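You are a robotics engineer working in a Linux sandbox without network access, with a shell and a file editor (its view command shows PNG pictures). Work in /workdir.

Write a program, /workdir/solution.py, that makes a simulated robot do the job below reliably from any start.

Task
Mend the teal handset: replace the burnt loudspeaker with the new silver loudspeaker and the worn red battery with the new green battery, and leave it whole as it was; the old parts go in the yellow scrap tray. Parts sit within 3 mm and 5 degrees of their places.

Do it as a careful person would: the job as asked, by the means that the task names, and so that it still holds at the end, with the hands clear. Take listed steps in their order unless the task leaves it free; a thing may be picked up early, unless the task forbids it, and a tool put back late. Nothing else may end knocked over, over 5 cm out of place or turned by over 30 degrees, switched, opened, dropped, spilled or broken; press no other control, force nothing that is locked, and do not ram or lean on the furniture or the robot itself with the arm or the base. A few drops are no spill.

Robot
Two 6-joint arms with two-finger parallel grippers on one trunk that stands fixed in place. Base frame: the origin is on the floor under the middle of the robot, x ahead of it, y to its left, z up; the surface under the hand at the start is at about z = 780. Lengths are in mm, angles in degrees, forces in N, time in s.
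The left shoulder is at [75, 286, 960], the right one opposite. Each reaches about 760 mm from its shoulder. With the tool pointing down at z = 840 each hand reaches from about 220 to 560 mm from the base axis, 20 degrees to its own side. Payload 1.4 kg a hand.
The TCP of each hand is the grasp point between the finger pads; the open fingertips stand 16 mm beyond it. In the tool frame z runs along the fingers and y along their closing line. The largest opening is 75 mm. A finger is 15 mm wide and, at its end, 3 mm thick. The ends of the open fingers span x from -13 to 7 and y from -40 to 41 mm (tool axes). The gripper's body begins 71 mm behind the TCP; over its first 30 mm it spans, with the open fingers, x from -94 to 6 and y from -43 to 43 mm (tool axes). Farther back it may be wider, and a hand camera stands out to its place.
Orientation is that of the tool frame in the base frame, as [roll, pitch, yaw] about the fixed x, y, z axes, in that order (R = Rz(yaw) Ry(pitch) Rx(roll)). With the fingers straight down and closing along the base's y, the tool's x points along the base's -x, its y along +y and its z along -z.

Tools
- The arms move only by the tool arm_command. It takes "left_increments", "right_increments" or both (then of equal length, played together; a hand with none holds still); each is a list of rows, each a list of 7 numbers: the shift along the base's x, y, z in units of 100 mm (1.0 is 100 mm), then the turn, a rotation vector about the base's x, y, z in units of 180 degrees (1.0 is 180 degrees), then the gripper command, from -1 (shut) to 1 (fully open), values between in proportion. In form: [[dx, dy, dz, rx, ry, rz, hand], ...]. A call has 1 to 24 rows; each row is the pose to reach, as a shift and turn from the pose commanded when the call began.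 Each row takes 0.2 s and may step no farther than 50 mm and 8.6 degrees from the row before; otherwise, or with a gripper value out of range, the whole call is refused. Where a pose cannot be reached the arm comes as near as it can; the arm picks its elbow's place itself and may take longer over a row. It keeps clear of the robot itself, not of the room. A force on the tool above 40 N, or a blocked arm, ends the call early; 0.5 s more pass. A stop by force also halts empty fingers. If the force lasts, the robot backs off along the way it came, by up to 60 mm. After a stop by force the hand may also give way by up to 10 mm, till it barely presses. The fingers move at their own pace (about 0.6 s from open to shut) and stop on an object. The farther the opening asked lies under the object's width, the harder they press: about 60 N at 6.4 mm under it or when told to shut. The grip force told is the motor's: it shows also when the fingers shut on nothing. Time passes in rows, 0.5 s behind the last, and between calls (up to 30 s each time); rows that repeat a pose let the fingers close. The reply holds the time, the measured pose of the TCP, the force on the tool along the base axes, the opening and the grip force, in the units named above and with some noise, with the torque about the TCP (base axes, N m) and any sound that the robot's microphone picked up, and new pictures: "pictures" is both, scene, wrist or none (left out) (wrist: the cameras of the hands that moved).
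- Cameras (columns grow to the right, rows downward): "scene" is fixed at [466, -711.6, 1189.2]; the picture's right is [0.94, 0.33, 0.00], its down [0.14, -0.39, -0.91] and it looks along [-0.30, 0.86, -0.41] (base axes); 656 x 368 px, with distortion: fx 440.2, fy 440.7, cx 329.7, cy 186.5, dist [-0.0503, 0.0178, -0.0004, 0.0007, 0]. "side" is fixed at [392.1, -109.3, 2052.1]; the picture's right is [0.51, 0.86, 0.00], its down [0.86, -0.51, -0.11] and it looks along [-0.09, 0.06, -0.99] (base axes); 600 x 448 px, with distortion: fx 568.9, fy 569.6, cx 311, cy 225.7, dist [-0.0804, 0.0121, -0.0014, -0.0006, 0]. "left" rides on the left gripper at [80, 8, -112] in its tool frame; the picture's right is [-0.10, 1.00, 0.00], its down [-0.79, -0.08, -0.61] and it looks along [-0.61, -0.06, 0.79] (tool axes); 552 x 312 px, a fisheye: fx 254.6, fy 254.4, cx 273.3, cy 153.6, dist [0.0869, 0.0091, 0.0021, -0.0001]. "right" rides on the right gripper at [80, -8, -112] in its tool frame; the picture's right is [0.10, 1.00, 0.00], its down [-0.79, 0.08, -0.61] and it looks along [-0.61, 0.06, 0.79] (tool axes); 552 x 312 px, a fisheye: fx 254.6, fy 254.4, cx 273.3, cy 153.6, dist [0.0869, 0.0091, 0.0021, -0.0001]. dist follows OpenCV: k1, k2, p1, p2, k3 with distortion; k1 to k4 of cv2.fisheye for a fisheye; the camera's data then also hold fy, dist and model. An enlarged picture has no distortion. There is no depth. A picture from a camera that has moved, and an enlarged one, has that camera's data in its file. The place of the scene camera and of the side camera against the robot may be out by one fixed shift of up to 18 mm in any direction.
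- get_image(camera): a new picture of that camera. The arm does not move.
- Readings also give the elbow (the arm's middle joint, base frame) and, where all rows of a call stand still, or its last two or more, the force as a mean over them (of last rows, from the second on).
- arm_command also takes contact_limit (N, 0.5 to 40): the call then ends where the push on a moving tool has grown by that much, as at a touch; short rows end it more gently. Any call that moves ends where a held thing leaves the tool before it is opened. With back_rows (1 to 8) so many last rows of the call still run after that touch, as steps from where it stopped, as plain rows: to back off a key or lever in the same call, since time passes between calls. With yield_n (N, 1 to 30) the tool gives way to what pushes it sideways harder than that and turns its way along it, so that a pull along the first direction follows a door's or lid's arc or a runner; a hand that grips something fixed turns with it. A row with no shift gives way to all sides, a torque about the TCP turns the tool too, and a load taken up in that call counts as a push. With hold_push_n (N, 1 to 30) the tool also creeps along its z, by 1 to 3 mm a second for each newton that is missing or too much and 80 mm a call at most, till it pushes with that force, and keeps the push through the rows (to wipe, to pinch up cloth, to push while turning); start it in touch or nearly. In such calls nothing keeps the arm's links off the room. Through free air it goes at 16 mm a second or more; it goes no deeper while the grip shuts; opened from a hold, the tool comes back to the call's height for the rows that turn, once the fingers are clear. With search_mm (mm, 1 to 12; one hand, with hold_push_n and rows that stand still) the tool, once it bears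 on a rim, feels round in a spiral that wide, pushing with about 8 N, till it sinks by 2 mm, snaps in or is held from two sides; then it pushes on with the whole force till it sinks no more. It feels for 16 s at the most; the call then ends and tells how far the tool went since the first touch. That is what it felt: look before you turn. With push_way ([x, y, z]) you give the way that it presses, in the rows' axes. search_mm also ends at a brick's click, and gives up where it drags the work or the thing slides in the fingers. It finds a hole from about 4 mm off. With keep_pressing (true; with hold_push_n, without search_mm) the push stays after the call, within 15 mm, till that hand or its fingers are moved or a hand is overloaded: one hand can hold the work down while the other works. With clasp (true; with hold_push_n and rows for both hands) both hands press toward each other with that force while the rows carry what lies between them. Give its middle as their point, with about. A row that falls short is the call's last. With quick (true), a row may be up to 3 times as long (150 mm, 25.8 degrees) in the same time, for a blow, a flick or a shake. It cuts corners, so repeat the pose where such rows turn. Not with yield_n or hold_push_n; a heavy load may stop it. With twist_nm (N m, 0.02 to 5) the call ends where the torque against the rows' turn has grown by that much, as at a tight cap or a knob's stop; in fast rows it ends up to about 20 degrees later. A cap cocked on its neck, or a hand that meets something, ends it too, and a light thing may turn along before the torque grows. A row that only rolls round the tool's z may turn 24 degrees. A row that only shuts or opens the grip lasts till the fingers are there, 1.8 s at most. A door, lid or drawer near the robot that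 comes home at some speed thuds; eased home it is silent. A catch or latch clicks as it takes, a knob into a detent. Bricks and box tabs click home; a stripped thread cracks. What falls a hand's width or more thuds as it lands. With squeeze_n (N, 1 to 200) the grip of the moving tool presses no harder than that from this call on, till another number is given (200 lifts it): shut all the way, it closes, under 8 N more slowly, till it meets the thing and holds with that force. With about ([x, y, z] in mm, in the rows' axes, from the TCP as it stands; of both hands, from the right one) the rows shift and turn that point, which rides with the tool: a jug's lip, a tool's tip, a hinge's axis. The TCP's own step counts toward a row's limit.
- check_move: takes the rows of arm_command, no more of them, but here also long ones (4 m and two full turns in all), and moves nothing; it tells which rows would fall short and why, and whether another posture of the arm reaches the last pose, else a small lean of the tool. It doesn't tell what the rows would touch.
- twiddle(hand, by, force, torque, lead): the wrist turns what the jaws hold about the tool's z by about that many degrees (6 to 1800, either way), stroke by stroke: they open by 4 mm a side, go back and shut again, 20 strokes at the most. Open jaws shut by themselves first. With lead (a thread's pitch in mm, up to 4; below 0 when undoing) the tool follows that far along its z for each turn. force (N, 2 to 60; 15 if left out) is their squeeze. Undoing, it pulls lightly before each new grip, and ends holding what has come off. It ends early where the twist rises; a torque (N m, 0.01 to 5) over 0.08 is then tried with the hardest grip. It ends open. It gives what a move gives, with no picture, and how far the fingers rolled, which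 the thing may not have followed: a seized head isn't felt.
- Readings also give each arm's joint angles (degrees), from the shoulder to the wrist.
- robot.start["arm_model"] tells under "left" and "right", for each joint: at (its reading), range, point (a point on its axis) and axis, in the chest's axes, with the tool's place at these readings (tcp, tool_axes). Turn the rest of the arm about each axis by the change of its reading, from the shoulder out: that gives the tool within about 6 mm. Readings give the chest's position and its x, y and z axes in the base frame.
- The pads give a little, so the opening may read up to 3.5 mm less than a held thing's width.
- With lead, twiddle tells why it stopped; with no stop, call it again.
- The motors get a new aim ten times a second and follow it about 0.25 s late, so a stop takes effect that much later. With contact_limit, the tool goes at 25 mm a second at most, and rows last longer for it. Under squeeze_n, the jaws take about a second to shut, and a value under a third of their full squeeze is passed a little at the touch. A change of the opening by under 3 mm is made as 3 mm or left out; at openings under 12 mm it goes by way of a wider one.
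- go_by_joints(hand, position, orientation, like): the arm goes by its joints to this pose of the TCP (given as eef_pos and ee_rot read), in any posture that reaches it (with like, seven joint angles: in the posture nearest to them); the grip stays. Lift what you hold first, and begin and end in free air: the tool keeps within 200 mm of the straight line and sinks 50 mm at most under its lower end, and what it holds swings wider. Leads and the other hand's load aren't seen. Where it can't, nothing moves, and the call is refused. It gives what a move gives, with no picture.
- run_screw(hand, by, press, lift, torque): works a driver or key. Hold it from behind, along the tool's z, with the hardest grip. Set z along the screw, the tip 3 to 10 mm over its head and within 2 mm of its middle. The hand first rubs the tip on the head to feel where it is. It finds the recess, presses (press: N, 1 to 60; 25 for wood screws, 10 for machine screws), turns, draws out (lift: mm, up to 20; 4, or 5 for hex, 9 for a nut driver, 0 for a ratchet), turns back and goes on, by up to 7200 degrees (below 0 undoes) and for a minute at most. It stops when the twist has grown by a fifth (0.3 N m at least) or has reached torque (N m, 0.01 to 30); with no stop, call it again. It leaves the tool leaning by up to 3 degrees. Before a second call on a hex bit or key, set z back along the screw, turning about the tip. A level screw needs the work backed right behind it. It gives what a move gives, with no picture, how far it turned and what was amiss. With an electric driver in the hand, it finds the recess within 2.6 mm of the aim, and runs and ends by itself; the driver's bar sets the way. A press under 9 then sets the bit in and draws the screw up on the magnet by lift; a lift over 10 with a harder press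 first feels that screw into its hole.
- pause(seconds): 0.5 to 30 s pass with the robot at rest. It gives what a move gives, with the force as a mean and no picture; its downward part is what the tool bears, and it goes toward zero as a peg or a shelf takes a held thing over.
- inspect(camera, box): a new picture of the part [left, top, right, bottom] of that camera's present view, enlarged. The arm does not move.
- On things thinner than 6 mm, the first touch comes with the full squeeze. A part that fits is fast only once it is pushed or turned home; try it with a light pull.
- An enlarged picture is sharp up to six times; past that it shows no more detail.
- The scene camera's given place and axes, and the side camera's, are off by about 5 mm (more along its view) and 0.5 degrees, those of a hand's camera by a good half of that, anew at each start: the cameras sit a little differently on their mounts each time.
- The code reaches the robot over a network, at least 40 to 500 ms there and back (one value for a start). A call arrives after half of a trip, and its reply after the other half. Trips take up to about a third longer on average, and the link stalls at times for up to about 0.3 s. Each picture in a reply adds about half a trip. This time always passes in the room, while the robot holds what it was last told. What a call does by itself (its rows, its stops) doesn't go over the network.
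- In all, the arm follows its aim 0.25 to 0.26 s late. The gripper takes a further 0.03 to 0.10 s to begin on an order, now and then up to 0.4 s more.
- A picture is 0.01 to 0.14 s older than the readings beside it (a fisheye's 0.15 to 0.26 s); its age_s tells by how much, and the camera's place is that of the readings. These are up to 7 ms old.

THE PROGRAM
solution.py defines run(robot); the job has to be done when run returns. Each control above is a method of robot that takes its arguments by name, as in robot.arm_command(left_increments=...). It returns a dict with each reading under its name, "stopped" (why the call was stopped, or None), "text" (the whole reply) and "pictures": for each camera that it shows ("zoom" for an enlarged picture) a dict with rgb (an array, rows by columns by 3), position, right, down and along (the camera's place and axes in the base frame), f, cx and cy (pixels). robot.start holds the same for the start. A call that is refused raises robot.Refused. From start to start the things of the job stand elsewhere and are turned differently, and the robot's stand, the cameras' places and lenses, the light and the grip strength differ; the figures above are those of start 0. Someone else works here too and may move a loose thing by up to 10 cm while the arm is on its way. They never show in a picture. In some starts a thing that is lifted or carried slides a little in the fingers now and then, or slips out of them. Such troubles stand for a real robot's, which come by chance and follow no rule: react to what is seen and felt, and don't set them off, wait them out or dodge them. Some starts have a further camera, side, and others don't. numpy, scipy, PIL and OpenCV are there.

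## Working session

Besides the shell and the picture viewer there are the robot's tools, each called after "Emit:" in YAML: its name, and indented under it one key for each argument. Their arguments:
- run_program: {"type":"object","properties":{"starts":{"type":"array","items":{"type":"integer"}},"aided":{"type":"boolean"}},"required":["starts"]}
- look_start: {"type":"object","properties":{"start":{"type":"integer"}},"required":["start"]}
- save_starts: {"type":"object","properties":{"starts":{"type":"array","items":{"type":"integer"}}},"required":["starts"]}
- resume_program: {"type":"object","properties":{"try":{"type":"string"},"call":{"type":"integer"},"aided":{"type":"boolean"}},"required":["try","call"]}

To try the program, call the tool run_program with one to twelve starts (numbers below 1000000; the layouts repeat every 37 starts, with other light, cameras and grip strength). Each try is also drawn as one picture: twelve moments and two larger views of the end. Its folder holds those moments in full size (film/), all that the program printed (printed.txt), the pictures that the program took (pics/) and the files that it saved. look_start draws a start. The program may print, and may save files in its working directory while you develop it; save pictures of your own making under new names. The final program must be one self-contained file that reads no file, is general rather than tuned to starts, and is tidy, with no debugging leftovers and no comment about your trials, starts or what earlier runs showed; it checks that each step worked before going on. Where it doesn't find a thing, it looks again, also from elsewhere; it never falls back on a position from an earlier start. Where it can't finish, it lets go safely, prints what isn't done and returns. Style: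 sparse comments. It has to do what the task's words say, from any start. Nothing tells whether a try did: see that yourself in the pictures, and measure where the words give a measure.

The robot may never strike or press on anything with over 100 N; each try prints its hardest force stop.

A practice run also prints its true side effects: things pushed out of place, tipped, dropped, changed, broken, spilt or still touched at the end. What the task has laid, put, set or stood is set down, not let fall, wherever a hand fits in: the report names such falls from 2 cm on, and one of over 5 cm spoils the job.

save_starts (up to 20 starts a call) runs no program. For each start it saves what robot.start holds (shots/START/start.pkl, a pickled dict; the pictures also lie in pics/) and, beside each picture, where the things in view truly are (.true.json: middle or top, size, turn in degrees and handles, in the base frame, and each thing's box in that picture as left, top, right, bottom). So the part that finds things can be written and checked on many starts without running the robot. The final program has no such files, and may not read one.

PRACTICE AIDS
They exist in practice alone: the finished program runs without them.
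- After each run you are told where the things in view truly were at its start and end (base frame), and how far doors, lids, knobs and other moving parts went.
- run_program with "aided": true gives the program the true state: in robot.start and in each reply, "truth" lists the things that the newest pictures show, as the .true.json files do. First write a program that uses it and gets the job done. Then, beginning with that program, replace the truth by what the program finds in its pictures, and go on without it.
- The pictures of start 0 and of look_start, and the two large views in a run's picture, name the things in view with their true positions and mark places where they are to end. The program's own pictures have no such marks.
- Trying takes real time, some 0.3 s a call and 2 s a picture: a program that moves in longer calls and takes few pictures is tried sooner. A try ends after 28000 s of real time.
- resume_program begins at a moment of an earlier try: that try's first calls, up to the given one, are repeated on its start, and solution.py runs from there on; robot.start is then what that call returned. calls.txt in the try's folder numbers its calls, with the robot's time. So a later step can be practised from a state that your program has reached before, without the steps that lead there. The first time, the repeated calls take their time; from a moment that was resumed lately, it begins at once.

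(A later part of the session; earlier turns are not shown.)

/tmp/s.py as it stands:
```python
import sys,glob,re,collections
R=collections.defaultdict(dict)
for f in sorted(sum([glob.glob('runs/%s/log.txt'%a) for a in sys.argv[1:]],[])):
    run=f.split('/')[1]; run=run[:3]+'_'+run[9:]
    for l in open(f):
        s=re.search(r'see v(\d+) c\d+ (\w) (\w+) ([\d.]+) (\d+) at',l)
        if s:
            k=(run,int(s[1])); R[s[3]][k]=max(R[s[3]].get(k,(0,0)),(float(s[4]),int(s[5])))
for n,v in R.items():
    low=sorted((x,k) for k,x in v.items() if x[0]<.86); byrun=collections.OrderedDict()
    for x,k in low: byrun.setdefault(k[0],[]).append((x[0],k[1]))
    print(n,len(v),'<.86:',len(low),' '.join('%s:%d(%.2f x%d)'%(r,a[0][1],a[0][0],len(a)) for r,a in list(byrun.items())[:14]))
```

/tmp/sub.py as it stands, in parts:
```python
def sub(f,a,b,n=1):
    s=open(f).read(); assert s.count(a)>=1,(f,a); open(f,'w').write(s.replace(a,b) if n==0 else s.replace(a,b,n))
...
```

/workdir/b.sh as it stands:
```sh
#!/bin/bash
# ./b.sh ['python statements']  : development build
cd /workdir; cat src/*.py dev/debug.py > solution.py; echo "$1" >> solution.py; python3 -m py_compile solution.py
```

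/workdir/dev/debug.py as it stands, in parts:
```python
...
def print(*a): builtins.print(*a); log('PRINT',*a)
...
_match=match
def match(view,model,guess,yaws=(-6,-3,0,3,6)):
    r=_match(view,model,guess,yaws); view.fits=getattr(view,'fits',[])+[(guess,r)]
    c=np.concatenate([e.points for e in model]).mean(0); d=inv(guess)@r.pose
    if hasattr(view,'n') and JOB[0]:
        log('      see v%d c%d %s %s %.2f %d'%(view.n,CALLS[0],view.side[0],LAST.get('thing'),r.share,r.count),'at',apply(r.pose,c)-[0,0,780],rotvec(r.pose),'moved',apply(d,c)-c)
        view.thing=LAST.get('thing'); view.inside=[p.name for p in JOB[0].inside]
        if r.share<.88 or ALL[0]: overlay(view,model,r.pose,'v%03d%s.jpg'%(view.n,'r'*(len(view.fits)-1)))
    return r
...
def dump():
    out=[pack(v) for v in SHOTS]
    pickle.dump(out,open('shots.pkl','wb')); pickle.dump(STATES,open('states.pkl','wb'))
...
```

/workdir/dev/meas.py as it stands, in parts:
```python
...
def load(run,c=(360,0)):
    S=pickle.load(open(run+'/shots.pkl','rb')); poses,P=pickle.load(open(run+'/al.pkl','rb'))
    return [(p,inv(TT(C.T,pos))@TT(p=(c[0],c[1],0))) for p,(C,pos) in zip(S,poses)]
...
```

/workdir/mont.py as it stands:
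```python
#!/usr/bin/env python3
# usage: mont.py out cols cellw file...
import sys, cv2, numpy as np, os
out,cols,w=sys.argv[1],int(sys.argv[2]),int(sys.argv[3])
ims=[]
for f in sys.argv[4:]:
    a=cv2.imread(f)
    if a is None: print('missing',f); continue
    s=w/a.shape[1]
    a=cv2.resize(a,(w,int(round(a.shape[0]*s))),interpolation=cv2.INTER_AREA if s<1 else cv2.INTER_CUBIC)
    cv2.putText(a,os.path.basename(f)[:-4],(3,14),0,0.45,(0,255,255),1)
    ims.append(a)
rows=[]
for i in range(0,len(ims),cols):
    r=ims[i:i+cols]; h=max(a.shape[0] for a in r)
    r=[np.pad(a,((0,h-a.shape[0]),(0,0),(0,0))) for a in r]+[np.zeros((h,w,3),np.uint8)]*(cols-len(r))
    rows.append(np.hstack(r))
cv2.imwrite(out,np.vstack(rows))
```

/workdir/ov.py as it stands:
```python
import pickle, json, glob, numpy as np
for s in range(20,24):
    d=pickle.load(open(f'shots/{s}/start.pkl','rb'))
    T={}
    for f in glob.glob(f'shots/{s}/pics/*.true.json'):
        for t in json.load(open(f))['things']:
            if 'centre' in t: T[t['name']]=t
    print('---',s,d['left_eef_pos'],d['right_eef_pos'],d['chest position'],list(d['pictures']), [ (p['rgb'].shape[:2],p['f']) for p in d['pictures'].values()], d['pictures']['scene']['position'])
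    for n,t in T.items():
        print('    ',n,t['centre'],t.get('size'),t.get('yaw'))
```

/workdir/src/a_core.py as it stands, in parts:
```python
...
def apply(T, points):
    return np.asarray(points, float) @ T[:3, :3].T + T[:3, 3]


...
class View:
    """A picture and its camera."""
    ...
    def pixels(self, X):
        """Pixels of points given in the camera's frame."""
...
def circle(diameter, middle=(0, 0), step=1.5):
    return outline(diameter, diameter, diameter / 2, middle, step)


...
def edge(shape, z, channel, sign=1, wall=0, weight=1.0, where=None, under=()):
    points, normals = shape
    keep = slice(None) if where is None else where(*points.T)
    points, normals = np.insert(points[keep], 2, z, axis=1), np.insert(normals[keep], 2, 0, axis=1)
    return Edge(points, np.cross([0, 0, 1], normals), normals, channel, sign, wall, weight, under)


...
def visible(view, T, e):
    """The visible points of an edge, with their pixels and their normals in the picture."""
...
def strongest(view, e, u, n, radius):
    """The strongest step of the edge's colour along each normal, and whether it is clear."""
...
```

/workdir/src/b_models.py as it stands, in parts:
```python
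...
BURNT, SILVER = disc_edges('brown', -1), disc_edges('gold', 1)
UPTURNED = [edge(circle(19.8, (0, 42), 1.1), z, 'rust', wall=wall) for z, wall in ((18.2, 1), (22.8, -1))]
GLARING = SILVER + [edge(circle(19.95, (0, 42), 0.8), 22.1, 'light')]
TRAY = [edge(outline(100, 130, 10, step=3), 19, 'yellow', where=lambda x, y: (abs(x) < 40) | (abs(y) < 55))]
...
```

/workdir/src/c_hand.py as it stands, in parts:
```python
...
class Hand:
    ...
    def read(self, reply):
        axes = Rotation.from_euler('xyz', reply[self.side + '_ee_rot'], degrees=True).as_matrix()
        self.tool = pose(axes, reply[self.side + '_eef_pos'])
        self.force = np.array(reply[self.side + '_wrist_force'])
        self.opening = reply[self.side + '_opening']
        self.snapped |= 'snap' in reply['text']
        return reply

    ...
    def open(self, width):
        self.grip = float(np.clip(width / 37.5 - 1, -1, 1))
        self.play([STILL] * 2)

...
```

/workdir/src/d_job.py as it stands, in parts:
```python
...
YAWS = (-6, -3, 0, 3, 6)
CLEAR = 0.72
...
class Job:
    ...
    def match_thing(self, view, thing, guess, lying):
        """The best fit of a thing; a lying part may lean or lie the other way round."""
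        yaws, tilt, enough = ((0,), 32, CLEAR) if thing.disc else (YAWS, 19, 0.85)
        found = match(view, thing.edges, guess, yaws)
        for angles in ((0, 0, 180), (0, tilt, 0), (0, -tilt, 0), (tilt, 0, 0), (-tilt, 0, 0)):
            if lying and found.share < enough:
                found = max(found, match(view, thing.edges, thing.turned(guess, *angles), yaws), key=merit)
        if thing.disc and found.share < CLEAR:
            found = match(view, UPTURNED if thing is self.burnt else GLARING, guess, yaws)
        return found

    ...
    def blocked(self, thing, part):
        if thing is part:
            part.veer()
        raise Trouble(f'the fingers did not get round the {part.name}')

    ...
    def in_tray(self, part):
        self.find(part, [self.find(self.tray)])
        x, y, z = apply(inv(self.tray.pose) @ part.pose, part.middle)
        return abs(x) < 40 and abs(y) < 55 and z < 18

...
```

View /tmp/m1.jpg

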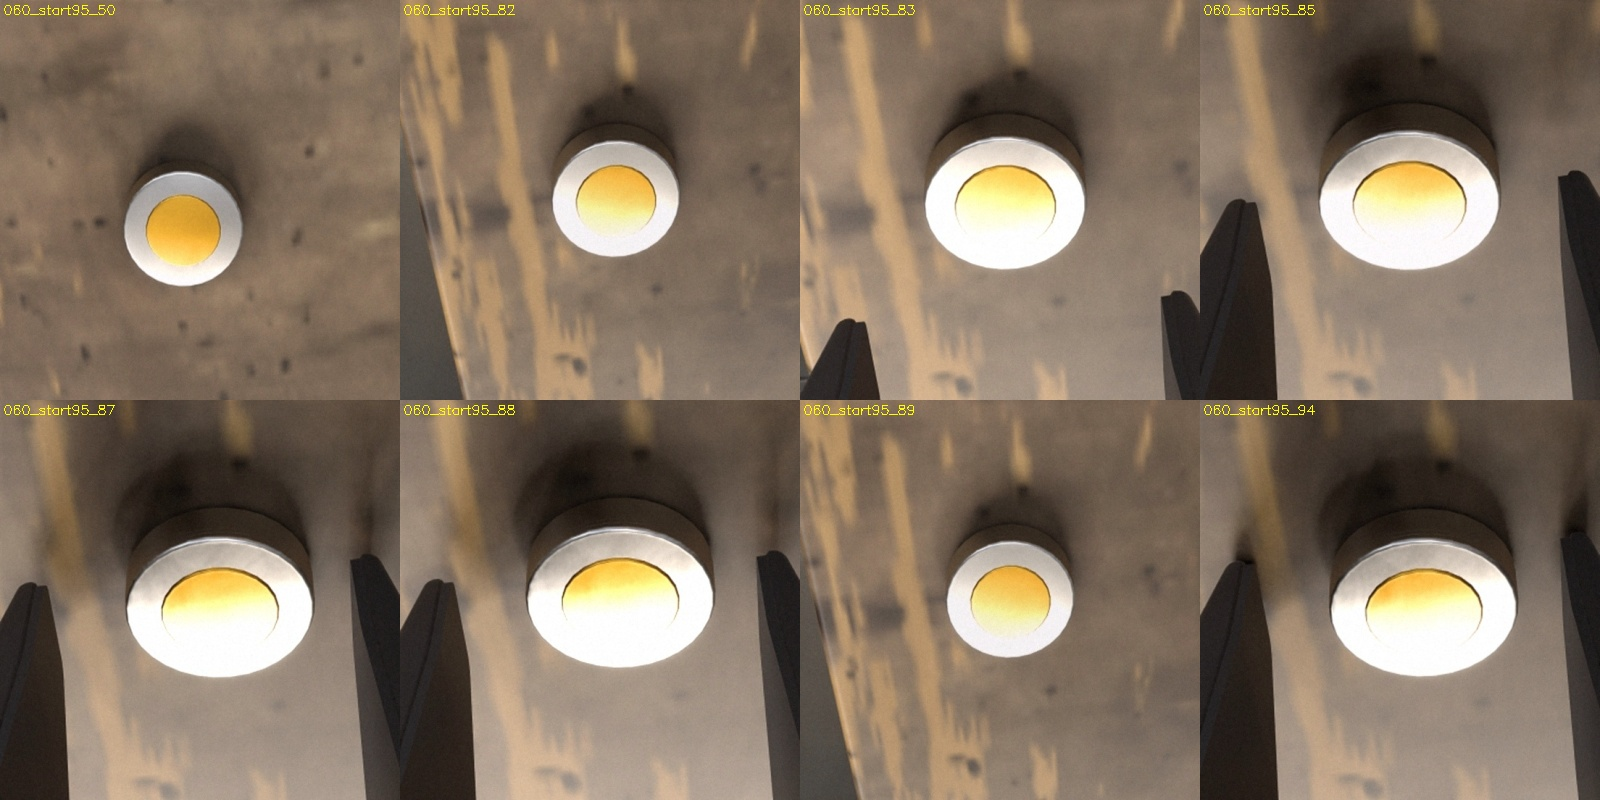

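View /tmp/m2.jpg

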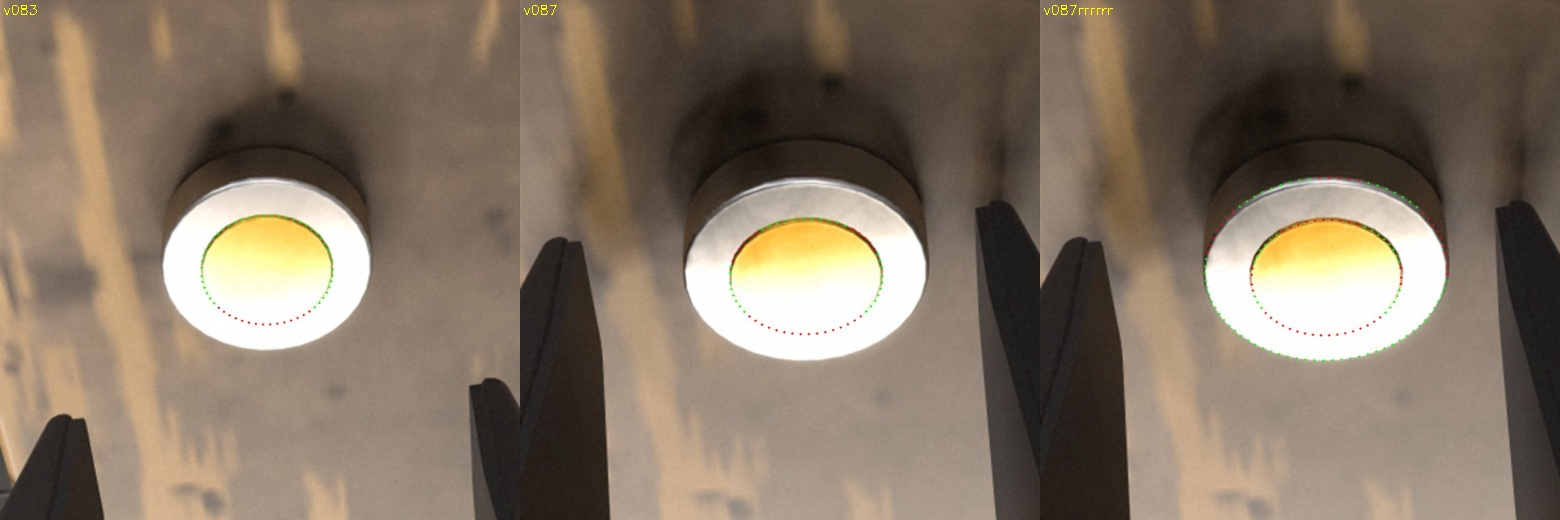

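```bash
cd /workdir && cat x.sh dev/reg.py dev/raw.py dev/ov.py; cat > /tmp/glare.py <<'EOF'
import glob,os
out=[]
for run in sorted(glob.glob('runs/0[3-6]*')):
    if not os.path.exists(run+'/shots.pkl'): continue
    try: raw=pickle.load(open(run+'/shots.pkl','rb'))
    except Exception as e: continue
    for d in raw:
        if d.get('thing')!='silver_loudspeaker' or not d.get('fits'): continue
        v=View.__new__(View); v.__dict__.update(d); v.channels={}; v.rgb=cv2.imdecode(d['png'],1)
        g,r=max(d['fits'],key=lambda f:f[1][1])
        if r[1]<.5: continue
        P=inv(v.camera)@r[0]
        pts=np.r_[[ (rr*np.cos(a),42+rr*np.sin(a),23) for a in np.arange(0,6.28,.2) for rr in (2,4,5.3)]]
        u=v.pixels(apply(P,pts)).round().astype(int).clip(0,v.size-1)
        c=v.rgb[u[:,1],u[:,0]]
        out.append((run[5:],v.n,d['fits'][0][1][1],r[1],(c[:,2]>200).mean(),np.median(c,0),len(d['fits']),d))
pickle.dump(out,open('/tmp/silver.pkl','wb'))
print(len(out))
import collections
by=collections.defaultdict(list)
for o in out:
    if o[4]>.05 or o[2]<.85: by[o[0]].append('%d(%.2f/%.2f w%.2f)'%(o[1],o[2],o[3],o[4]))
for k in by: print(k,' '.join(by[k])[:330])
EOF
./x.sh /tmp/glare.py
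```

```text
#!/bin/bash
cd /workdir; cat src/*.py dev/debug.py $1 > /tmp/x_$$.py; shift; python3 /tmp/x_$$.py "$@"
# regression of match over saved views: x.sh dev/reg.py 'glob' [thing]
import glob,multiprocessing as mp
class R: start=pickle.load(open('/workdir/shots/0/start.pkl','rb'))
J=Job(R); JOB[0]=None
P={p.name.replace(' ','_'):p for p in J.parts+[J.tray,J.handset]}; P['holder']=Thing('holder',FROM_THE_SIDE,HOLDER_SOLID,None)
def modelof(v):
    J.set_inside([P[n.replace(' ','_')] for n in v.inside]); return P[v.thing]
def one(d):
    out=[]; J.aside=0
    for v in loadshots(d):
        if getattr(v,'fits',None) and hasattr(v,'thing') and (len(sys.argv)<3 or sys.argv[2] in v.thing):
            t=modelof(v); g=v.fits[0][0]; p,s,c=max((f[1] for f in v.fits),key=lambda f:f[1]); t0=time.process_time(); a=J.aside
            r=J.match_handset(v,g) if t is J.handset else J.match_thing(v,t,g,t in J.parts and v.opening>t.width+2)
            out.append((d[5:],v.n,v.thing,s,c,r.share,r.count,t.away(p,r.pose),time.process_time()-t0,a,J.aside))
    return out
if 1:
    with mp.Pool(4) as pool: O=sum(pool.map(one,sorted(d for g in sys.argv[1].split() for d in glob.glob('runs/'+g) if os.path.exists(d+'/shots.pkl'))),[])
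    builtins.print(len(O),'old ok',sum(o[3]>.72 for o in O),'new ok',sum(o[5]>.72 for o in O),'time',np.mean([o[8] for o in O]),max(o[8] for o in O),'shares',np.percentile([o[5] for o in O if o[3]>.72],[0,5,50]))
    for o in O:
        if (o[3]>.72)!=(o[5]>.72) or (o[5]>.72 and norm(o[7][:3])>float(os.environ.get('TOL',1.2))) or o[9]!=o[10]: builtins.print(o[0],o[1],o[2],'%.2f %d -> %.2f %d'%o[3:7],o[7],'aside',o[10])
# raw pictures: x.sh dev/raw.py cols cellw run:n ...
out=[]; C={}
for a in sys.argv[3:]:
    run,n=a.split(':'); run=run.replace('_','_start')
    if run not in C: C[run]=loadshots('runs/'+run)
    v=C[run][int(n)]; f='/tmp/%s_%s.jpg'%(run,n); out.append(f); cv2.imwrite(f,v.rgb[...,::-1])
import subprocess; subprocess.run(['python3','mont.py','/tmp/m.jpg']+sys.argv[1:3]+out)
# overlays: x.sh dev/ov.py cols cellw run:n:MODEL ...
out=[]; C={}
for a in sys.argv[3:]:
    run,n,m=a.split(':'); run=run.replace('_','_start')
    if run not in C: C[run]=loadshots('runs/'+run)
    v=C[run][int(n)]; f='/tmp/%s_%s.jpg'%(run,n); out.append(f); overlay(v,eval(m),v.fits[0][1][0],f)
import subprocess; subprocess.run(['python3','mont.py','/tmp/m.jpg']+sys.argv[1:3]+out)
1993
PRINT 1993
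041_start22 55(1.00/1.00 w0.24)
PRINT 041_start22 55(1.00/1.00 w0.24)
044_start19 42(0.98/0.98 w0.18)
PRINT 044_start19 42(0.98/0.98 w0.18)
044_start20 44(1.00/1.00 w0.18)
PRINT 044_start20 44(1.00/1.00 w0.18)
046_start45 62(1.00/1.00 w0.06) 63(1.00/1.00 w0.07) 68(0.98/0.98 w0.05) 70(1.00/1.00 w0.05) 78(0.98/0.98 w0.05)
PRINT 046_start45 62(1.00/1.00 w0.06) 63(1.00/1.00 w0.07) 68(0.98/0.98 w0.05) 70(1.00/1.00 w0.05) 78(0.98/0.98 w0.05)
049_start53 43(0.98/0.98 w0.11)
PRINT 049_start53 43(0.98/0.98 w0.11)
051_start57 54(0.89/0.89 w0.16) 55(0.88/0.88 w0.11) 56(0.82/0.82 w0.12) 58(0.82/0.82 w0.11) 59(0.80/0.80 w0.10) 60(0.82/0.82 w0.07)
PRINT 051_start57 54(0.89/0.89 w0.16) 55(0.88/0.88 w0.11) 56(0.82/0.82 w0.12) 58(0.82/0.82 w0.11) 59(0.80/0.80 w0.10) 60(0.82/0.82 w0.07)
056_start86 52(0.80/0.80 w0.21) 53(0.95/0.95 w0.14) 60(0.93/0.93 w0.05)
PRINT 056_start86 52(0.80/0.80 w0.21) 53(0.95/0.95 w0.14) 60(0.93/0.93 w0.05)
056_start88 52(0.41/0.55 w0.00)
PRINT 056_start88 52(0.41/0.55 w0.00)
060_start92 47(1.00/1.00 w0.06) 49(1.00/1.00 w0.05) 50(1.00/1.00 w0.05) 56(0.96/0.96 w0.08) 57(0.98/0.98 w0.08) 58(0.95/0.95 w0.09) 59(1.00/1.00 w0.05)
PRINT 060_start92 47(1.00/1.00 w0.06) 49(1.00/1.00 w0.05) 50(1.00/1.00 w0.05) 56(0.96/0.96 w0.08) 57(0.98/0.98 w0.08) 58(0.95/0.95 w0.09) 59(1.00/1.00 w0.05)
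060_start95 54(0.54/0.54 w0.05) 57(0.41/0.54 w0.00) 65(0.11/0.52 w0.00) 69(0.43/0.59 w0.06) 70(0.55/0.62 w0.04) 80(0.88/0.88 w0.16) 81(0.71/0.71 w0.53) 82(0.89/0.89 w0.12) 83(0.73/0.73 w0.50) 84(0.77/0.77 w0.42) 85(0.75/0.75 w0.53) 86(0.64/0.76 w0.57) 87(0.62/0.74 w0.61) 88(0.61/0.71 w0.62) 89(0.98/0.98 w0.12) 90(0.79/0.79 w0.45) 91(0.77/0.
PRINT 060_start95 54(0.54/0.54 w0.05) 57(0.41/0.54 w0.00) 65(0.11/0.52 w0.00) 69(0.43/0.59 w0.06) 70(0.55/0.62 w0.04) 80(0.88/0.88 w0.16) 81(0.71/0.71 w0.53) 82(0.89/0.89 w0.12) 83(0.73/0.73 w0.50) 84(0.77/0.77 w0.42) 85(0.75/0.75 w0.53) 86(0.64/0.76 w0.57) 87(0.62/0.74 w0.61) 88(0.61/0.71 w0.62) 89(0.98/0.98 w0.12) 90(0.79/0.79 w0.45) 91(0.77/0.
060_start96 44(0.96/0.96 w0.19)
PRINT 060_start96 44(0.96/0.96 w0.19)
```

```bash
cd /workdir && cat > /tmp/g2.py <<'EOF'
O=pickle.load(open('/tmp/silver.pkl','rb'))
def V(d):
    v=View.__new__(View); v.__dict__.update(d); v.channels={}; v.rgb=cv2.imdecode(d['png'],1); return v
rows={1:[], -1:[]}
for o in O:
    if o[2]<.97 or o[5][0]<245: continue
    v=V(o[7]); P=inv(v.camera)@o[7]['fits'][0][1][0]
    if apply(P,(0,42,23))[2]>190: continue
    for wall in (1,-1):
        e=edge(circle(19.95,(0,42),.8),22.1,'light',wall=wall)
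        pts,u,n=visible(v,P,e)
        if len(pts)<5: continue
        q,ok=strongest(v,e,u,n,10)
        nr=np.c_[(pts[:,:2]-(0,42))/9.975,np.zeros(len(pts))]
        dr=((v.pixels(apply(P,pts+.1*nr))-u)*n).sum(1)*10; dz=((v.pixels(apply(P,pts+(0,0,.1)))-u)*n).sum(1)*10
        m=((q-u)*n).sum(1)
        rows[wall].append(np.c_[dr,dz,m][ok])
for wall in rows:
    A=np.concatenate(rows[wall]); w=np.ones(len(A))
    for k in range(30):
        x=np.linalg.lstsq(A[:,:2]*w[:,None],A[:,2]*w,rcond=None)[0]; r=A[:,2]-A[:,:2]@x; w=1/(1+(r/1.0)**2)
    builtins.print(wall,len(rows[wall]),len(A),'dia',19.95+2*x[0],'z',22.1+x[1],np.percentile(r,[5,25,50,75,95]),(abs(r)<1.3).mean())
EOF
./x.sh /tmp/g2.py; python3 - <<'EOF'
import pickle,cv2
O=pickle.load(open('/tmp/silver.pkl','rb'))
for o in O:
    if o[0]=='060_start95' and o[1]==87:
        im=cv2.imdecode(o[7]['png'],1)[...,::-1]; print(im.shape); cv2.imwrite('/tmp/a.png',cv2.resize(im[60:230,70:250],None,fx=6,fy=6,interpolation=cv2.INTER_CUBIC))
EOF
```

```text
1 23 665 dia 19.464520693387506 z 21.956887213611154 [-4.71 -2.12 -0.5   0.46  1.48] 0.5338345864661654
-1 23 730 dia 19.486076783695854 z 22.817225865431478 [-1.52 -0.47 -0.03  0.47  1.2 ] 0.8589041095890411
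(552, 552, 3)
```

View /tmp/a.png

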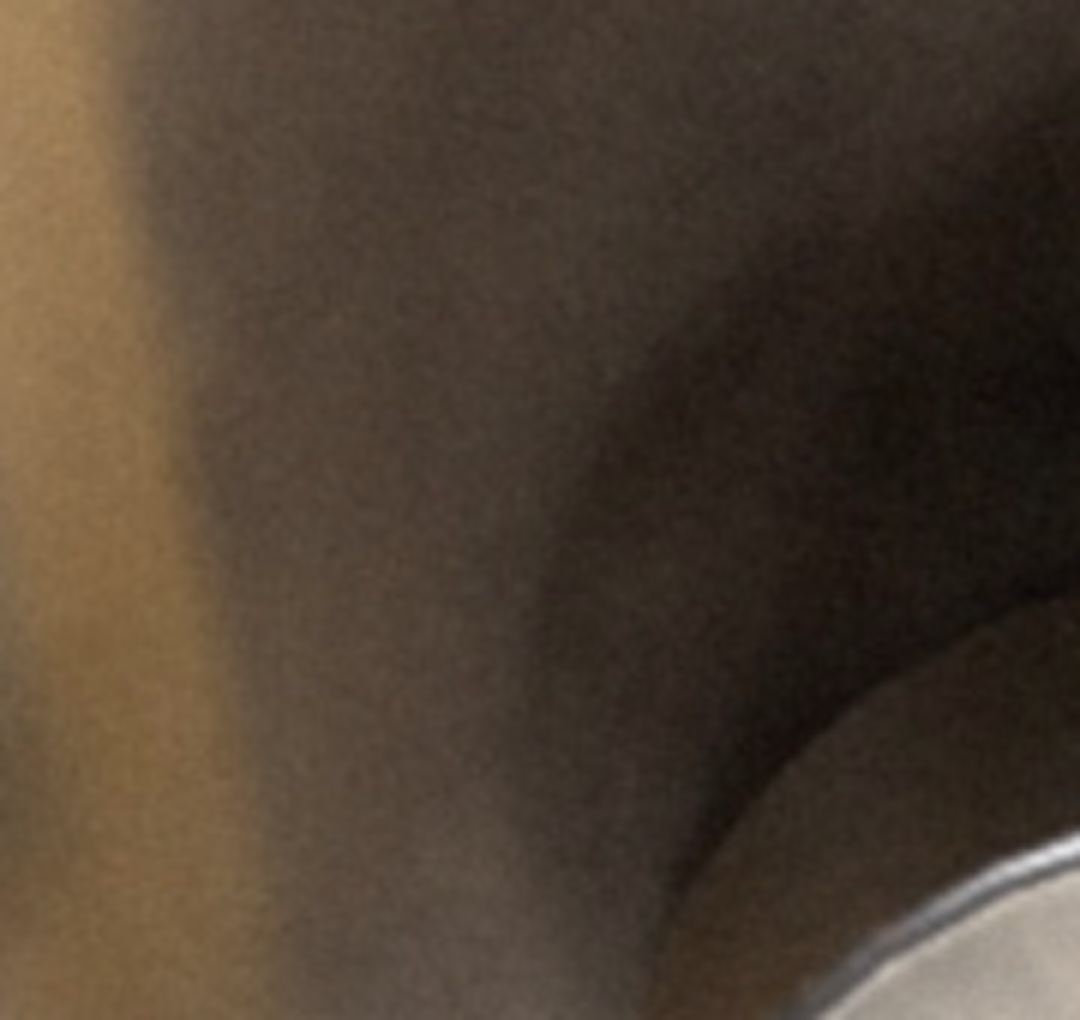

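```bash
cd /workdir && cat > /tmp/g3.py <<'EOF'
O=pickle.load(open('/tmp/silver.pkl','rb'))
def V(d):
    v=View.__new__(View); v.__dict__.update(d); v.channels={}; v.rgb=cv2.imdecode(d['png'],1); return v
far=edge(circle(19.5,(0,42),.8),22.8,'light',wall=-1)
M={'old':GLARING,
 'gold+far':[SILVER[1],far],
 'light+far':[edge(circle(12.27,(0,42),.7),22.6,'light',-1,1),far],
 'light2+far':[edge(circle(12.5,(0,42),.7),22.55,'light',-1,1),far],
 'rim+far':[edge(circle(19.3,(0,42),.8),22.3,'light',wall=1),far]}
S=[o for o in O if o[4]>.05 and o[3]>.7]
res={k:[] for k in M}
for o in S:
    v=V(o[7]); g=o[7]['fits'][0][0]; ref=o[7]['fits'][0][1][0]; line=''
    for k,m in M.items():
        r=_match(v,m,g,(0,)); d=apply(inv(v.camera)@r.pose,(0,42,20)); e=apply(inv(v.camera)@ref,(0,42,20))
        res[k].append((r.share,norm(d)-norm(e),norm(np.cross(d/norm(d),e))))
        line+=' | %.2f %5.2f %.2f'%res[k][-1]
    builtins.print(o[0],o[1],'%.2f w%.2f'%(o[2],o[4]),line)
EOF
./x.sh /tmp/g3.py
```

```text
041_start22 55 1.00 w0.24  | 0.82  3.66 0.11 | 1.00  1.58 0.10 | 0.87  3.58 0.12 | 0.88  4.46 0.19 | 0.96  1.58 0.09
044_start19 42 0.98 w0.18  | 0.82  6.51 0.16 | 1.00  2.25 0.15 | 1.00  1.94 0.19 | 1.00  2.32 0.15 | 1.00  2.42 0.14
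044_start20 44 1.00 w0.18  | 0.88  5.67 0.24 | 1.00  1.60 0.04 | 1.00  1.03 0.10 | 1.00  1.71 0.05 | 0.99  1.26 0.06
046_start45 62 1.00 w0.06  | 0.82  0.49 0.21 | 0.93 -0.93 0.06 | 1.00 -1.31 0.10 | 1.00 -0.74 0.04 | 0.88 -1.58 0.15
046_start45 63 1.00 w0.07  | 0.85 -0.01 0.23 | 1.00  0.85 0.04 | 1.00 -2.17 0.10 | 1.00 -0.44 0.03 | 1.00 -3.31 0.20
046_start45 68 0.98 w0.05  | 0.80  0.94 0.20 | 1.00  1.10 0.04 | 1.00 -2.09 0.10 | 1.00 -0.38 0.03 | 0.89 -3.11 0.20
046_start45 70 1.00 w0.05  | 0.83  0.90 0.23 | 1.00  0.88 0.06 | 1.00 -2.08 0.08 | 1.00 -0.33 0.04 | 0.93 -3.09 0.18
046_start45 78 0.98 w0.05  | 0.83  0.77 0.22 | 1.00  0.60 0.04 | 1.00 -2.32 0.09 | 1.00 -0.45 0.04 | 0.98 -3.75 0.20
049_start53 43 0.98 w0.11  | 0.87  4.26 0.10 | 1.00  1.84 0.11 | 1.00  1.32 0.16 | 1.00  1.72 0.12 | 0.89  1.78 0.12
051_start57 54 0.89 w0.16  | 0.80  2.86 0.18 | 1.00  1.28 0.08 | 1.00  0.80 0.10 | 1.00  1.35 0.07 | 0.91 -0.83 0.22
051_start57 55 0.88 w0.11  | 0.82  2.48 0.18 | 1.00  0.96 0.08 | 1.00  0.51 0.13 | 1.00  1.11 0.08 | 0.87  0.41 0.17
051_start57 56 0.82 w0.12  | 0.86  2.48 0.19 | 0.94  0.72 0.09 | 1.00  0.39 0.12 | 1.00  0.89 0.07 | 0.93  0.16 0.17
051_start57 58 0.82 w0.11  | 0.85  1.82 0.18 | 0.94  0.20 0.09 | 1.00 -0.12 0.12 | 1.00  0.32 0.06 | 0.92 -0.41 0.19
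051_start57 59 0.80 w0.10  | 0.84  1.24 0.14 | 0.94 -0.06 0.12 | 0.99 -0.50 0.15 | 0.99  0.02 0.09 | 0.89 -0.74 0.22
051_start57 60 0.82 w0.07  | 0.85  1.78 0.16 | 0.94  0.18 0.11 | 1.00 -0.16 0.14 | 1.00  0.32 0.08 | 0.93 -0.48 0.21
056_start86 52 0.80 w0.21  | 0.81  2.14 0.07 | 1.00  0.55 0.09 | 1.00  0.04 0.15 | 1.00  0.48 0.09 | 0.95  0.07 0.16
056_start86 53 0.95 w0.14  | 0.85  2.09 0.15 | 0.99  0.65 0.04 | 1.00  0.15 0.09 | 1.00  0.63 0.03 | 0.95  0.25 0.10
056_start86 60 0.93 w0.05  | 0.85  0.36 0.13 | 0.91 -1.24 0.12 | 0.99 -1.64 0.16 | 0.97 -1.23 0.10 | 0.93 -1.72 0.18
060_start92 47 1.00 w0.06  | 0.91  2.25 0.20 | 1.00 -0.25 0.05 | 1.00 -1.38 0.13 | 1.00 -0.69 0.06 | 0.95 -1.01 0.11
060_start92 49 1.00 w0.05  | 0.81  0.72 0.08 | 0.99 -0.82 0.09 | 1.00 -1.28 0.13 | 1.00 -0.84 0.06 | 0.88 -1.09 0.13
060_start92 50 1.00 w0.05  | 0.79  1.31 0.23 | 0.94 -0.95 0.09 | 1.00 -1.30 0.12 | 1.00 -0.89 0.05 | 0.89 -1.16 0.12
060_start92 56 0.96 w0.08  | 0.77  1.31 0.22 | 0.96 -0.71 0.08 | 1.00 -1.21 0.13 | 1.00 -0.67 0.05 | 0.88 -1.00 0.12
060_start92 57 0.98 w0.08  | 0.78  1.26 0.22 | 0.96 -0.80 0.09 | 1.00 -1.14 0.11 | 1.00 -0.73 0.05 | 0.87 -1.06 0.12
060_start92 58 0.95 w0.09  | 0.78  1.39 0.24 | 0.97 -0.73 0.08 | 1.00 -1.20 0.12 | 1.00 -0.71 0.05 | 0.89 -1.03 0.12
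060_start92 59 1.00 w0.05  | 0.80  0.92 0.16 | 0.96 -0.92 0.09 | 1.00 -1.37 0.13 | 1.00 -0.85 0.06 | 0.88 -1.20 0.13
060_start95 80 0.88 w0.16  | 0.88  0.78 0.07 | 1.00 -1.33 0.14 | 1.00 -2.09 0.20 | 1.00 -1.25 0.13 | 0.95 -2.07 0.22
060_start95 81 0.71 w0.53  | 0.65  3.32 0.18 | 1.00  1.32 0.12 | 1.00  0.99 0.17 | 1.00  1.84 0.09 | 0.89  0.91 0.20
060_start95 82 0.89 w0.12  | 0.90  2.00 0.08 | 1.00 -0.02 0.10 | 1.00 -0.90 0.18 | 1.00 -0.14 0.11 | 0.95 -0.97 0.21
060_start95 83 0.73 w0.50  | 0.74  3.22 0.09 | 1.00  1.41 0.11 | 1.00  1.03 0.16 | 1.00  1.79 0.08 | 0.89  0.95 0.20
060_start95 84 0.77 w0.42  | 0.73  3.24 0.16 | 1.00  1.65 0.09 | 1.00  1.20 0.14 | 1.00  1.93 0.07 | 0.87  1.17 0.18
060_start95 85 0.75 w0.53  | 0.75  3.23 0.19 | 0.97  1.87 0.06 | 1.00  1.54 0.10 | 1.00  2.17 0.03 | 0.86  1.40 0.15
060_start95 86 0.64 w0.57  | 0.74  2.47 0.16 | 0.93  1.32 0.11 | 1.00  0.98 0.15 | 1.00  1.54 0.08 | 0.86  0.74 0.21
060_start95 87 0.62 w0.61  | 0.71  2.57 0.17 | 0.96  1.31 0.09 | 1.00  0.94 0.14 | 1.00  1.56 0.06 | 0.88  0.66 0.21
060_start95 88 0.61 w0.62  | 0.71  2.29 0.13 | 0.94  1.04 0.14 | 1.00  0.70 0.18 | 1.00  1.31 0.11 | 0.95  1.07 0.08
060_start95 89 0.98 w0.12  | 0.91  2.59 0.10 | 1.00  0.39 0.07 | 1.00 -0.48 0.15 | 1.00  0.25 0.08 | 0.96 -0.49 0.18
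060_start95 90 0.79 w0.45  | 0.77  2.81 0.13 | 1.00  1.49 0.09 | 1.00  1.00 0.15 | 1.00  1.75 0.07 | 0.89  1.02 0.18
060_start95 91 0.77 w0.42  | 0.75  3.08 0.15 | 1.00  1.51 0.09 | 1.00  1.03 0.15 | 1.00  1.81 0.07 | 0.87  0.98 0.19
060_start95 92 0.75 w0.52  | 0.76  3.12 0.17 | 0.99  1.58 0.09 | 1.00  1.22 0.13 | 1.00  1.92 0.06 | 0.86  1.15 0.17
060_start95 93 0.57 w0.58  | 0.74  2.68 0.18 | 0.90  1.27 0.09 | 1.00  0.98 0.13 | 1.00  1.52 0.06 | 0.87  0.78 0.19
060_start96 44 0.96 w0.19  | 0.84  6.26 0.14 | 1.00  2.10 0.14 | 0.85  1.59 0.19 | 0.88  2.05 0.14 | 1.00  1.81 0.15
```

```bash
cd /workdir && cat /tmp/sub.py; cp -r src src_old4; python3 - <<'EOF'
exec(open('/tmp/sub.py').read())
sub(B,"GLARING = SILVER + [edge(circle(19.95, (0, 42), 0.8), 22.1, 'light')]",
"GLARING = [SILVER[1], edge(circle(12.5, (0, 42), 0.7), 22.55, 'light', -1, 1), edge(circle(19.5, (0, 42), 0.8), 22.8, 'light', 1, -1)]")
sub(D,'''        """The best fit of a thing; a lying part may lean or lie the other way round."""
        yaws, tilt, enough = ((0,), 32, CLEAR) if thing.disc else (YAWS, 19, 0.85)
        found = match(view, thing.edges, guess, yaws)
''','''        """The best fit of a thing; it may be in glare, and a lying part may lean or lie the other way round."""
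        yaws, tilt, enough = ((0,), 32, CLEAR) if thing.disc else (YAWS, 19, 0.85)
        found = match(view, thing.edges, guess, yaws)
        if thing is self.silver and found.share < 0.8:
            glaring = match(view, GLARING, guess, yaws)
            found = glaring if glaring.share > 0.8 else found
''')
sub(D,'''        if thing.disc and found.share < CLEAR:
            found = match(view, UPTURNED if thing is self.burnt else GLARING, guess, yaws)
''','''        if thing is self.burnt and found.share < CLEAR:
            found = match(view, UPTURNED, guess, yaws)
''')
EOF
./x.sh dev/reg.py '05* 060*' silver | grep -v PRINT | head -40
```

```text
def sub(f,a,b,n=1):
    s=open(f).read(); assert s.count(a)>=1,(f,a); open(f,'w').write(s.replace(a,b) if n==0 else s.replace(a,b,n))
def between(f,a,b,new):
    s=open(f).read(); i=s.index(a); j=s.index(b,i); open(f,'w').write(s[:i]+new+s[j:])
A,B,C,D=['/workdir/src/%s.py'%n for n in ('a_core','b_models','c_hand','d_job')]
G='/workdir/dev/debug.py'
830 old ok 802 new ok 805 time 0.029496569718072258 0.4776446459999999 shares [0.8  0.98 1.  ]
060_start95 81 silver_loudspeaker 0.71 40 -> 1.00 94 [-0.06 -0.85 -1.31  1.01 -0.06  0.  ] aside 0
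060_start95 82 silver_loudspeaker 0.89 50 -> 0.89 50 [ 0.04 -0.66 -1.09 -0.18 -0.51  0.  ] aside 0
060_start95 83 silver_loudspeaker 0.73 41 -> 1.00 94 [-0.07 -0.89 -1.36  0.85 -0.01  0.  ] aside 0
060_start95 84 silver_loudspeaker 0.77 43 -> 1.00 94 [-0.12 -1.18 -1.55  0.67  0.09 -0.  ] aside 0
060_start95 85 silver_loudspeaker 0.75 42 -> 1.00 94 [-0.13 -1.4  -1.66  0.38  0.26 -0.  ] aside 0
060_start95 88 silver_loudspeaker 0.71 97 -> 0.99 93 [ 0.05  0.88  0.66  1.91 -0.44 -0.  ] aside 0
060_start95 90 silver_loudspeaker 0.79 44 -> 1.00 94 [-0.09 -0.92 -1.4   0.52  0.38 -0.  ] aside 0
060_start95 91 silver_loudspeaker 0.77 43 -> 1.00 94 [-0.08 -1.11 -1.48  0.6  -0.03  0.  ] aside 0
060_start95 92 silver_loudspeaker 0.75 42 -> 1.00 94 [-0.09 -1.2  -1.49  0.54 -0.12  0.  ] aside 0
060_start95 93 silver_loudspeaker 0.72 98 -> 0.97 91 [ 0.11  1.2   0.99  2.    0.1  -0.  ] aside 0
060_start95 94 silver_loudspeaker 0.69 94 -> 0.98 92 [ 0.11  1.25  0.97  1.84  0.32 -0.  ] aside 0
```

Emit:
save_starts:
  starts: [95,91]

```text
shots/95: start.pkl, pics/000_scene.true.json, pics/000_right.true.json, pics/000_left.true.json, pics/000_side.true.json
shots/91: start.pkl, pics/000_scene.true.json, pics/000_right.true.json, pics/000_left.true.json, pics/000_side.true.json
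```

```bash
cd /workdir && ./b.sh 'TRIES=5; RESUME=("060_start95",8)'; sed -n 255,259p runs/060_start95/calls.txt | cut -c1-150; grep -n -B42 "PRINT Trouble" runs/060_start91/log.txt | grep -v pause | cut -c1-190
```

```text
255 378.8 s arm_command
256 380.1 s pause
257 380.6 s inspect
258 385.9 s arm_command
259 387.3 s pause
258-        c208 l t226 n2 [  2.5  40.8 -35.6] -> [351.1 -18.9  68. ] F [ 2.7 -3.7 -1. ] op 33.2 q71/60 L3
261-      see v36 c211 l handset 0.99 299 at [349.6  -50.57  16.59] [ 0.31  0.04 -1.42] moved [-0.6   0.26 -0.62]
262-        c212 l t229 n2 [ -0.5   0.4 -19.2] -> [350.5 -17.9  50.5] F [-0.2  0.2  0.8] op 33.2 q74/57 L3
264-      see v37 c214 l handset 0.99 271 at [349.41 -50.72  15.99] [ 0.35  0.09 -1.44] moved [-0.19 -0.16 -0.6 ]
265-        c215 l t232 n4 [ -0.1  -0.1 -12.1] -> [350.5 -17.9  38.3] F [-0.4  0.3  0.1] op 33.2 q75/55 L3
267-      see v38 c217 l handset 0.99 254 at [349.37 -51.23  15.98] [ 0.33  0.17 -1.46] moved [-0.03 -0.52 -0.01]
268-        c218 l t235 n3 [0. 0. 0.] -> [350.8 -18.1  38.4] F [-1.2  0.9  0.2] op 18.6 q75/55 L3
269-        c219 l t236 n2 [0. 0. 0.] -> [350.8 -18.   38.2] F [-0.2 -0.9  1.3] op 22.7 q75/54 L3
270-        c220 l t237 n3 [ 0.   0.  -1.5] -> [351.2 -17.6  37.2] F [-1.2  0.4  0.8] op 22.7 q76/54 L3
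271-        c221 l t238 n3 [ 0.   0.  -1.5] -> [351.1 -17.8  36.5] F [ 0.2 -1.5  3. ] op 22.7 q76/54 L3
272-        c222 l t240 n3 [ 0.   0.  -1.5] -> [350.6 -18.   36.2] F [ 1.9 -2.   6.2] op 22.7 q76/54 L3
273-        c223 l t241 n3 [0. 0. 0.] -> [350.4 -17.6  36.3] F [-1.4  0.5  5.5] op 18.6 q76/54 L3
274-        c224 l t242 n2 [-0.  -0.   4.5] -> [350.5 -18.3  38.4] F [-1.8  0.5 -0.6] op 18.6 q76/54 L4
275-        c225 l t243 n3 [ 0.   0.  25.5] -> [349.8 -16.7  61.5] F [ 0.6  0.  -1.2] op 18.6 q74/58 L3
277-      see v39 c227 l burnt_loudspeaker 1.00 56 at [349.47 -12.14  46.33] [ 0.98 -0.3  -1.47] moved [-0.28  0.97 -0.11]
278-  * carry_over c227 left scrap tray 
279-        c228 l t247 n10 [  0.6 183.3   2.5] -> [350.4 165.7  66. ] F [ 3.1 -2.  -0.1] op 18.6 q113/44 L3
282-      see v40 c231 l burnt_loudspeaker 1.00 56 at [350.08 171.27  50.27] [ 0.62 -0.73 -1.55] moved [ 0.23  0.09 -0.02]
283-      see v41 c232 l scrap_tray 0.89 80 at [349.32 138.34  12.61] [ 0.53 -1.14 -1.24] moved [0.14 0.34 0.95]
284-  * lay c232 left 
285-        c233 l t250 n4 [ -0.1   0.2 -35.8] -> [351.7 165.4  29.9] F [-1.9 -0.1  1.5] op 18.6 q117/36 L4
287-        c235 l t253 n13 [  0.   0. -24.] -> [351.4 166.9  26.1] F [ 0.1 -1.3  0.4] op 18.6 q117/35 L4  > stopped in row 5 (left hand): touch
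288-        c236 l t254 n13 [  0.   0. -24.] -> [351.3 167.   26. ] F [ 1.8 -1.5  2. ] op 18.6 q118/35 L4  > stopped in row 3 (left hand): touch
289-        c237 l t255 n2 [0. 0. 0.] -> [351.9 166.3  26.1] F [-0.5  0.8 -0.1] op 32.7 q117/35 L4
290-        c238 l t257 n3 [ 0.6 -0.7 62.6] -> [351.5 166.5  87.8] F [ 0.3 -0.6 -1.7] op 32.7 q111/48 L4
292-  * find c239 scrap tray
293-        c240 l t259 n1 [ -1.4 -17.3  15.9] -> [351.2 149.2 104.4] F [-2.   1.6 -0.5] op 75.1 q106/53 L4
295-      see v42 c242 l scrap_tray 0.98 126 at [349.03 138.36  11.82] [ 0.24 -0.76 -1.49] moved [-0.31  0.   -0.78]
296-  * find c242 burnt loudspeaker 
297-        c243 l t261 n1 [ 1.4 18.5 -0.4] -> [351.4 167.1 103.1] F [ 2.6 -2.   0.2] op 75.1 q108/53 L3
299-      see v43 c245 l burnt_loudspeaker 1.00 56 at [352.81 175.22  14.38] [-4.6  -0.52 -1.46] moved [1.42 3.59 3.52]
300:PRINT Trouble: the burnt loudspeaker is not in the tray.
```

```bash
cd /workdir && python3 - <<'EOF'
exec(open('/tmp/sub.py').read())
sub(D,"return abs(x) < 40 and abs(y) < 55 and z < 18","return abs(x) < 40 and abs(y) < 55 and (part.disc or z < 18)")
EOF
./b.sh 'TRIES=5; RESUME=("060_start95",8)'
```

```text
(no output)
```

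Emit:
resume_program:
  try: "060_start95"
  call: 257

```text
start 95: the program ran to its end; ended at 877 s after 370 calls; force stops 0; side effects: none; picture: runs/062_start95/film.png
truly, at the start (base frame, mm): silver loudspeaker middle [520.0, -181.0, 797.0], turned -62.0 degrees; green battery middle [547.0, -232.0, 797.0], turned -62.0 degrees; teal handset middle [460.0, 0.0, 797.0], turned -90.0 degrees; inner frame middle [460.0, 0.0, 805.0], turned -90.0 degrees; teal cover middle [460.0, 0.0, 809.0], turned -90.0 degrees; yellow scrap tray top [455.0, 190.0, 784.0], turned -90.0 degrees; steel phone holder middle [460.0, 0.0, 789.0], turned -90.0 degrees; yellow scrap tray middle [455.0, 190.0, 790.0], turned -90.0 degrees; speaker board middle [575.0, 0.0, 781.0], turned -90.0 degrees; soldering iron middle [615.0, 126.0, 811.0], turned 0.0 degrees; iron rest middle [615.0, 135.0, 800.0], turned -90.0 degrees; spares block middle [531.0, -216.0, 787.0], turned -62.0 degrees
truly, at the end (base frame, mm): silver loudspeaker middle [458.0, 43.0, 800.0], turned -85.0 degrees; green battery middle [459.0, -8.0, 806.0], turned -90.0 degrees; teal handset middle [458.0, 1.0, 797.0], turned -90.0 degrees; inner frame middle [458.0, 1.0, 805.0], turned -90.0 degrees; teal cover middle [458.0, 1.0, 809.0], turned -90.0 degrees; burnt loudspeaker middle [454.0, 226.0, 787.0], turned -90.0 degrees; worn red battery middle [456.0, 168.0, 787.0], turned -90.0 degrees; yellow scrap tray top [455.0, 190.0, 784.0], turned -90.0 degrees; yellow scrap tray middle [455.0, 190.0, 790.0], turned -90.0 degrees; iron cord middle [602.0, 398.0, 786.0]; spares block middle [531.0, -216.0, 787.0], turned -62.0 degrees
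truly, parts that move: station heat knob turns from -120 (shut) to 120 (open) degrees: -120 at the start, -120 to -120 on the way, -120 at the end; top drawer slides from 0 (shut) to 273 (open) mm: 0 at the start, 0 to 0 on the way, 0 at the end
Trouble: the silver loudspeaker is not where it was.
Trouble: the silver loudspeaker has been moved.
The handset is mended and the old parts are in the scrap tray.
```

```bash
cd /workdir && cat >> dev/debug.py <<'EOF'
VEER=[0]
_sound2=Job.sound
def sound2(self,hand,part,grasp):
    if VEER[0]>0: VEER[0]-=1; self.blocked(part,part)
    return _sound2(self,hand,part,grasp)
Job.sound=sound2
EOF
./b.sh 'TRIES=8; RESUME=("060_start95",8); VEER=[2]; STOP=9'
```

```text
(no output)
```

Emit:
resume_program:
  try: "060_start95"
  call: 257

```text
start 95: the program ran to its end; ended at 604 s after 163 calls; force stops 0; side effects: none; picture: runs/063_start95/film.png
truly, at the start (base frame, mm): silver loudspeaker middle [520.0, -181.0, 797.0], turned -62.0 degrees; green battery middle [547.0, -232.0, 797.0], turned -62.0 degrees; teal handset middle [460.0, 0.0, 797.0], turned -90.0 degrees; inner frame middle [460.0, 0.0, 805.0], turned -90.0 degrees; teal cover middle [460.0, 0.0, 809.0], turned -90.0 degrees; yellow scrap tray top [455.0, 190.0, 784.0], turned -90.0 degrees; steel phone holder middle [460.0, 0.0, 789.0], turned -90.0 degrees; yellow scrap tray middle [455.0, 190.0, 790.0], turned -90.0 degrees; speaker board middle [575.0, 0.0, 781.0], turned -90.0 degrees; soldering iron middle [615.0, 126.0, 811.0], turned 0.0 degrees; iron rest middle [615.0, 135.0, 800.0], turned -90.0 degrees; spares block middle [531.0, -216.0, 787.0], turned -62.0 degrees
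truly, at the end (base frame, mm): silver loudspeaker middle [459.0, 44.0, 800.0], turned -45.0 degrees; green battery middle [547.0, -232.0, 797.0], turned -62.0 degrees; teal handset middle [458.0, 1.0, 797.0], turned -90.0 degrees; inner frame middle [356.0, 59.0, 786.0], turned -90.0 degrees; teal cover middle [352.0, 194.0, 784.0], turned -90.0 degrees; burnt loudspeaker middle [454.0, 226.0, 787.0], turned -90.0 degrees; worn red battery middle [456.0, 168.0, 787.0], turned -90.0 degrees; yellow scrap tray top [455.0, 190.0, 784.0], turned -90.0 degrees; yellow scrap tray middle [455.0, 190.0, 790.0], turned -90.0 degrees; iron cord middle [602.0, 398.0, 786.0]; spares block middle [531.0, -216.0, 787.0], turned -62.0 degrees
truly, parts that move: top drawer slides from 0 (shut) to 273 (open) mm: 0 at the start, 0 to 0 on the way, 0 at the end
Trouble: the fingers did not get round the silver loudspeaker.
Trouble: the fingers did not get round the silver loudspeaker.
Trouble: the silver loudspeaker is not where it was.
Trouble: the silver loudspeaker has been moved.
The handset is mended and the old parts are in the scrap tray.
```

```bash
cd /workdir && ./b.sh 'TRIES=6'
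```

```text
(no output)
```

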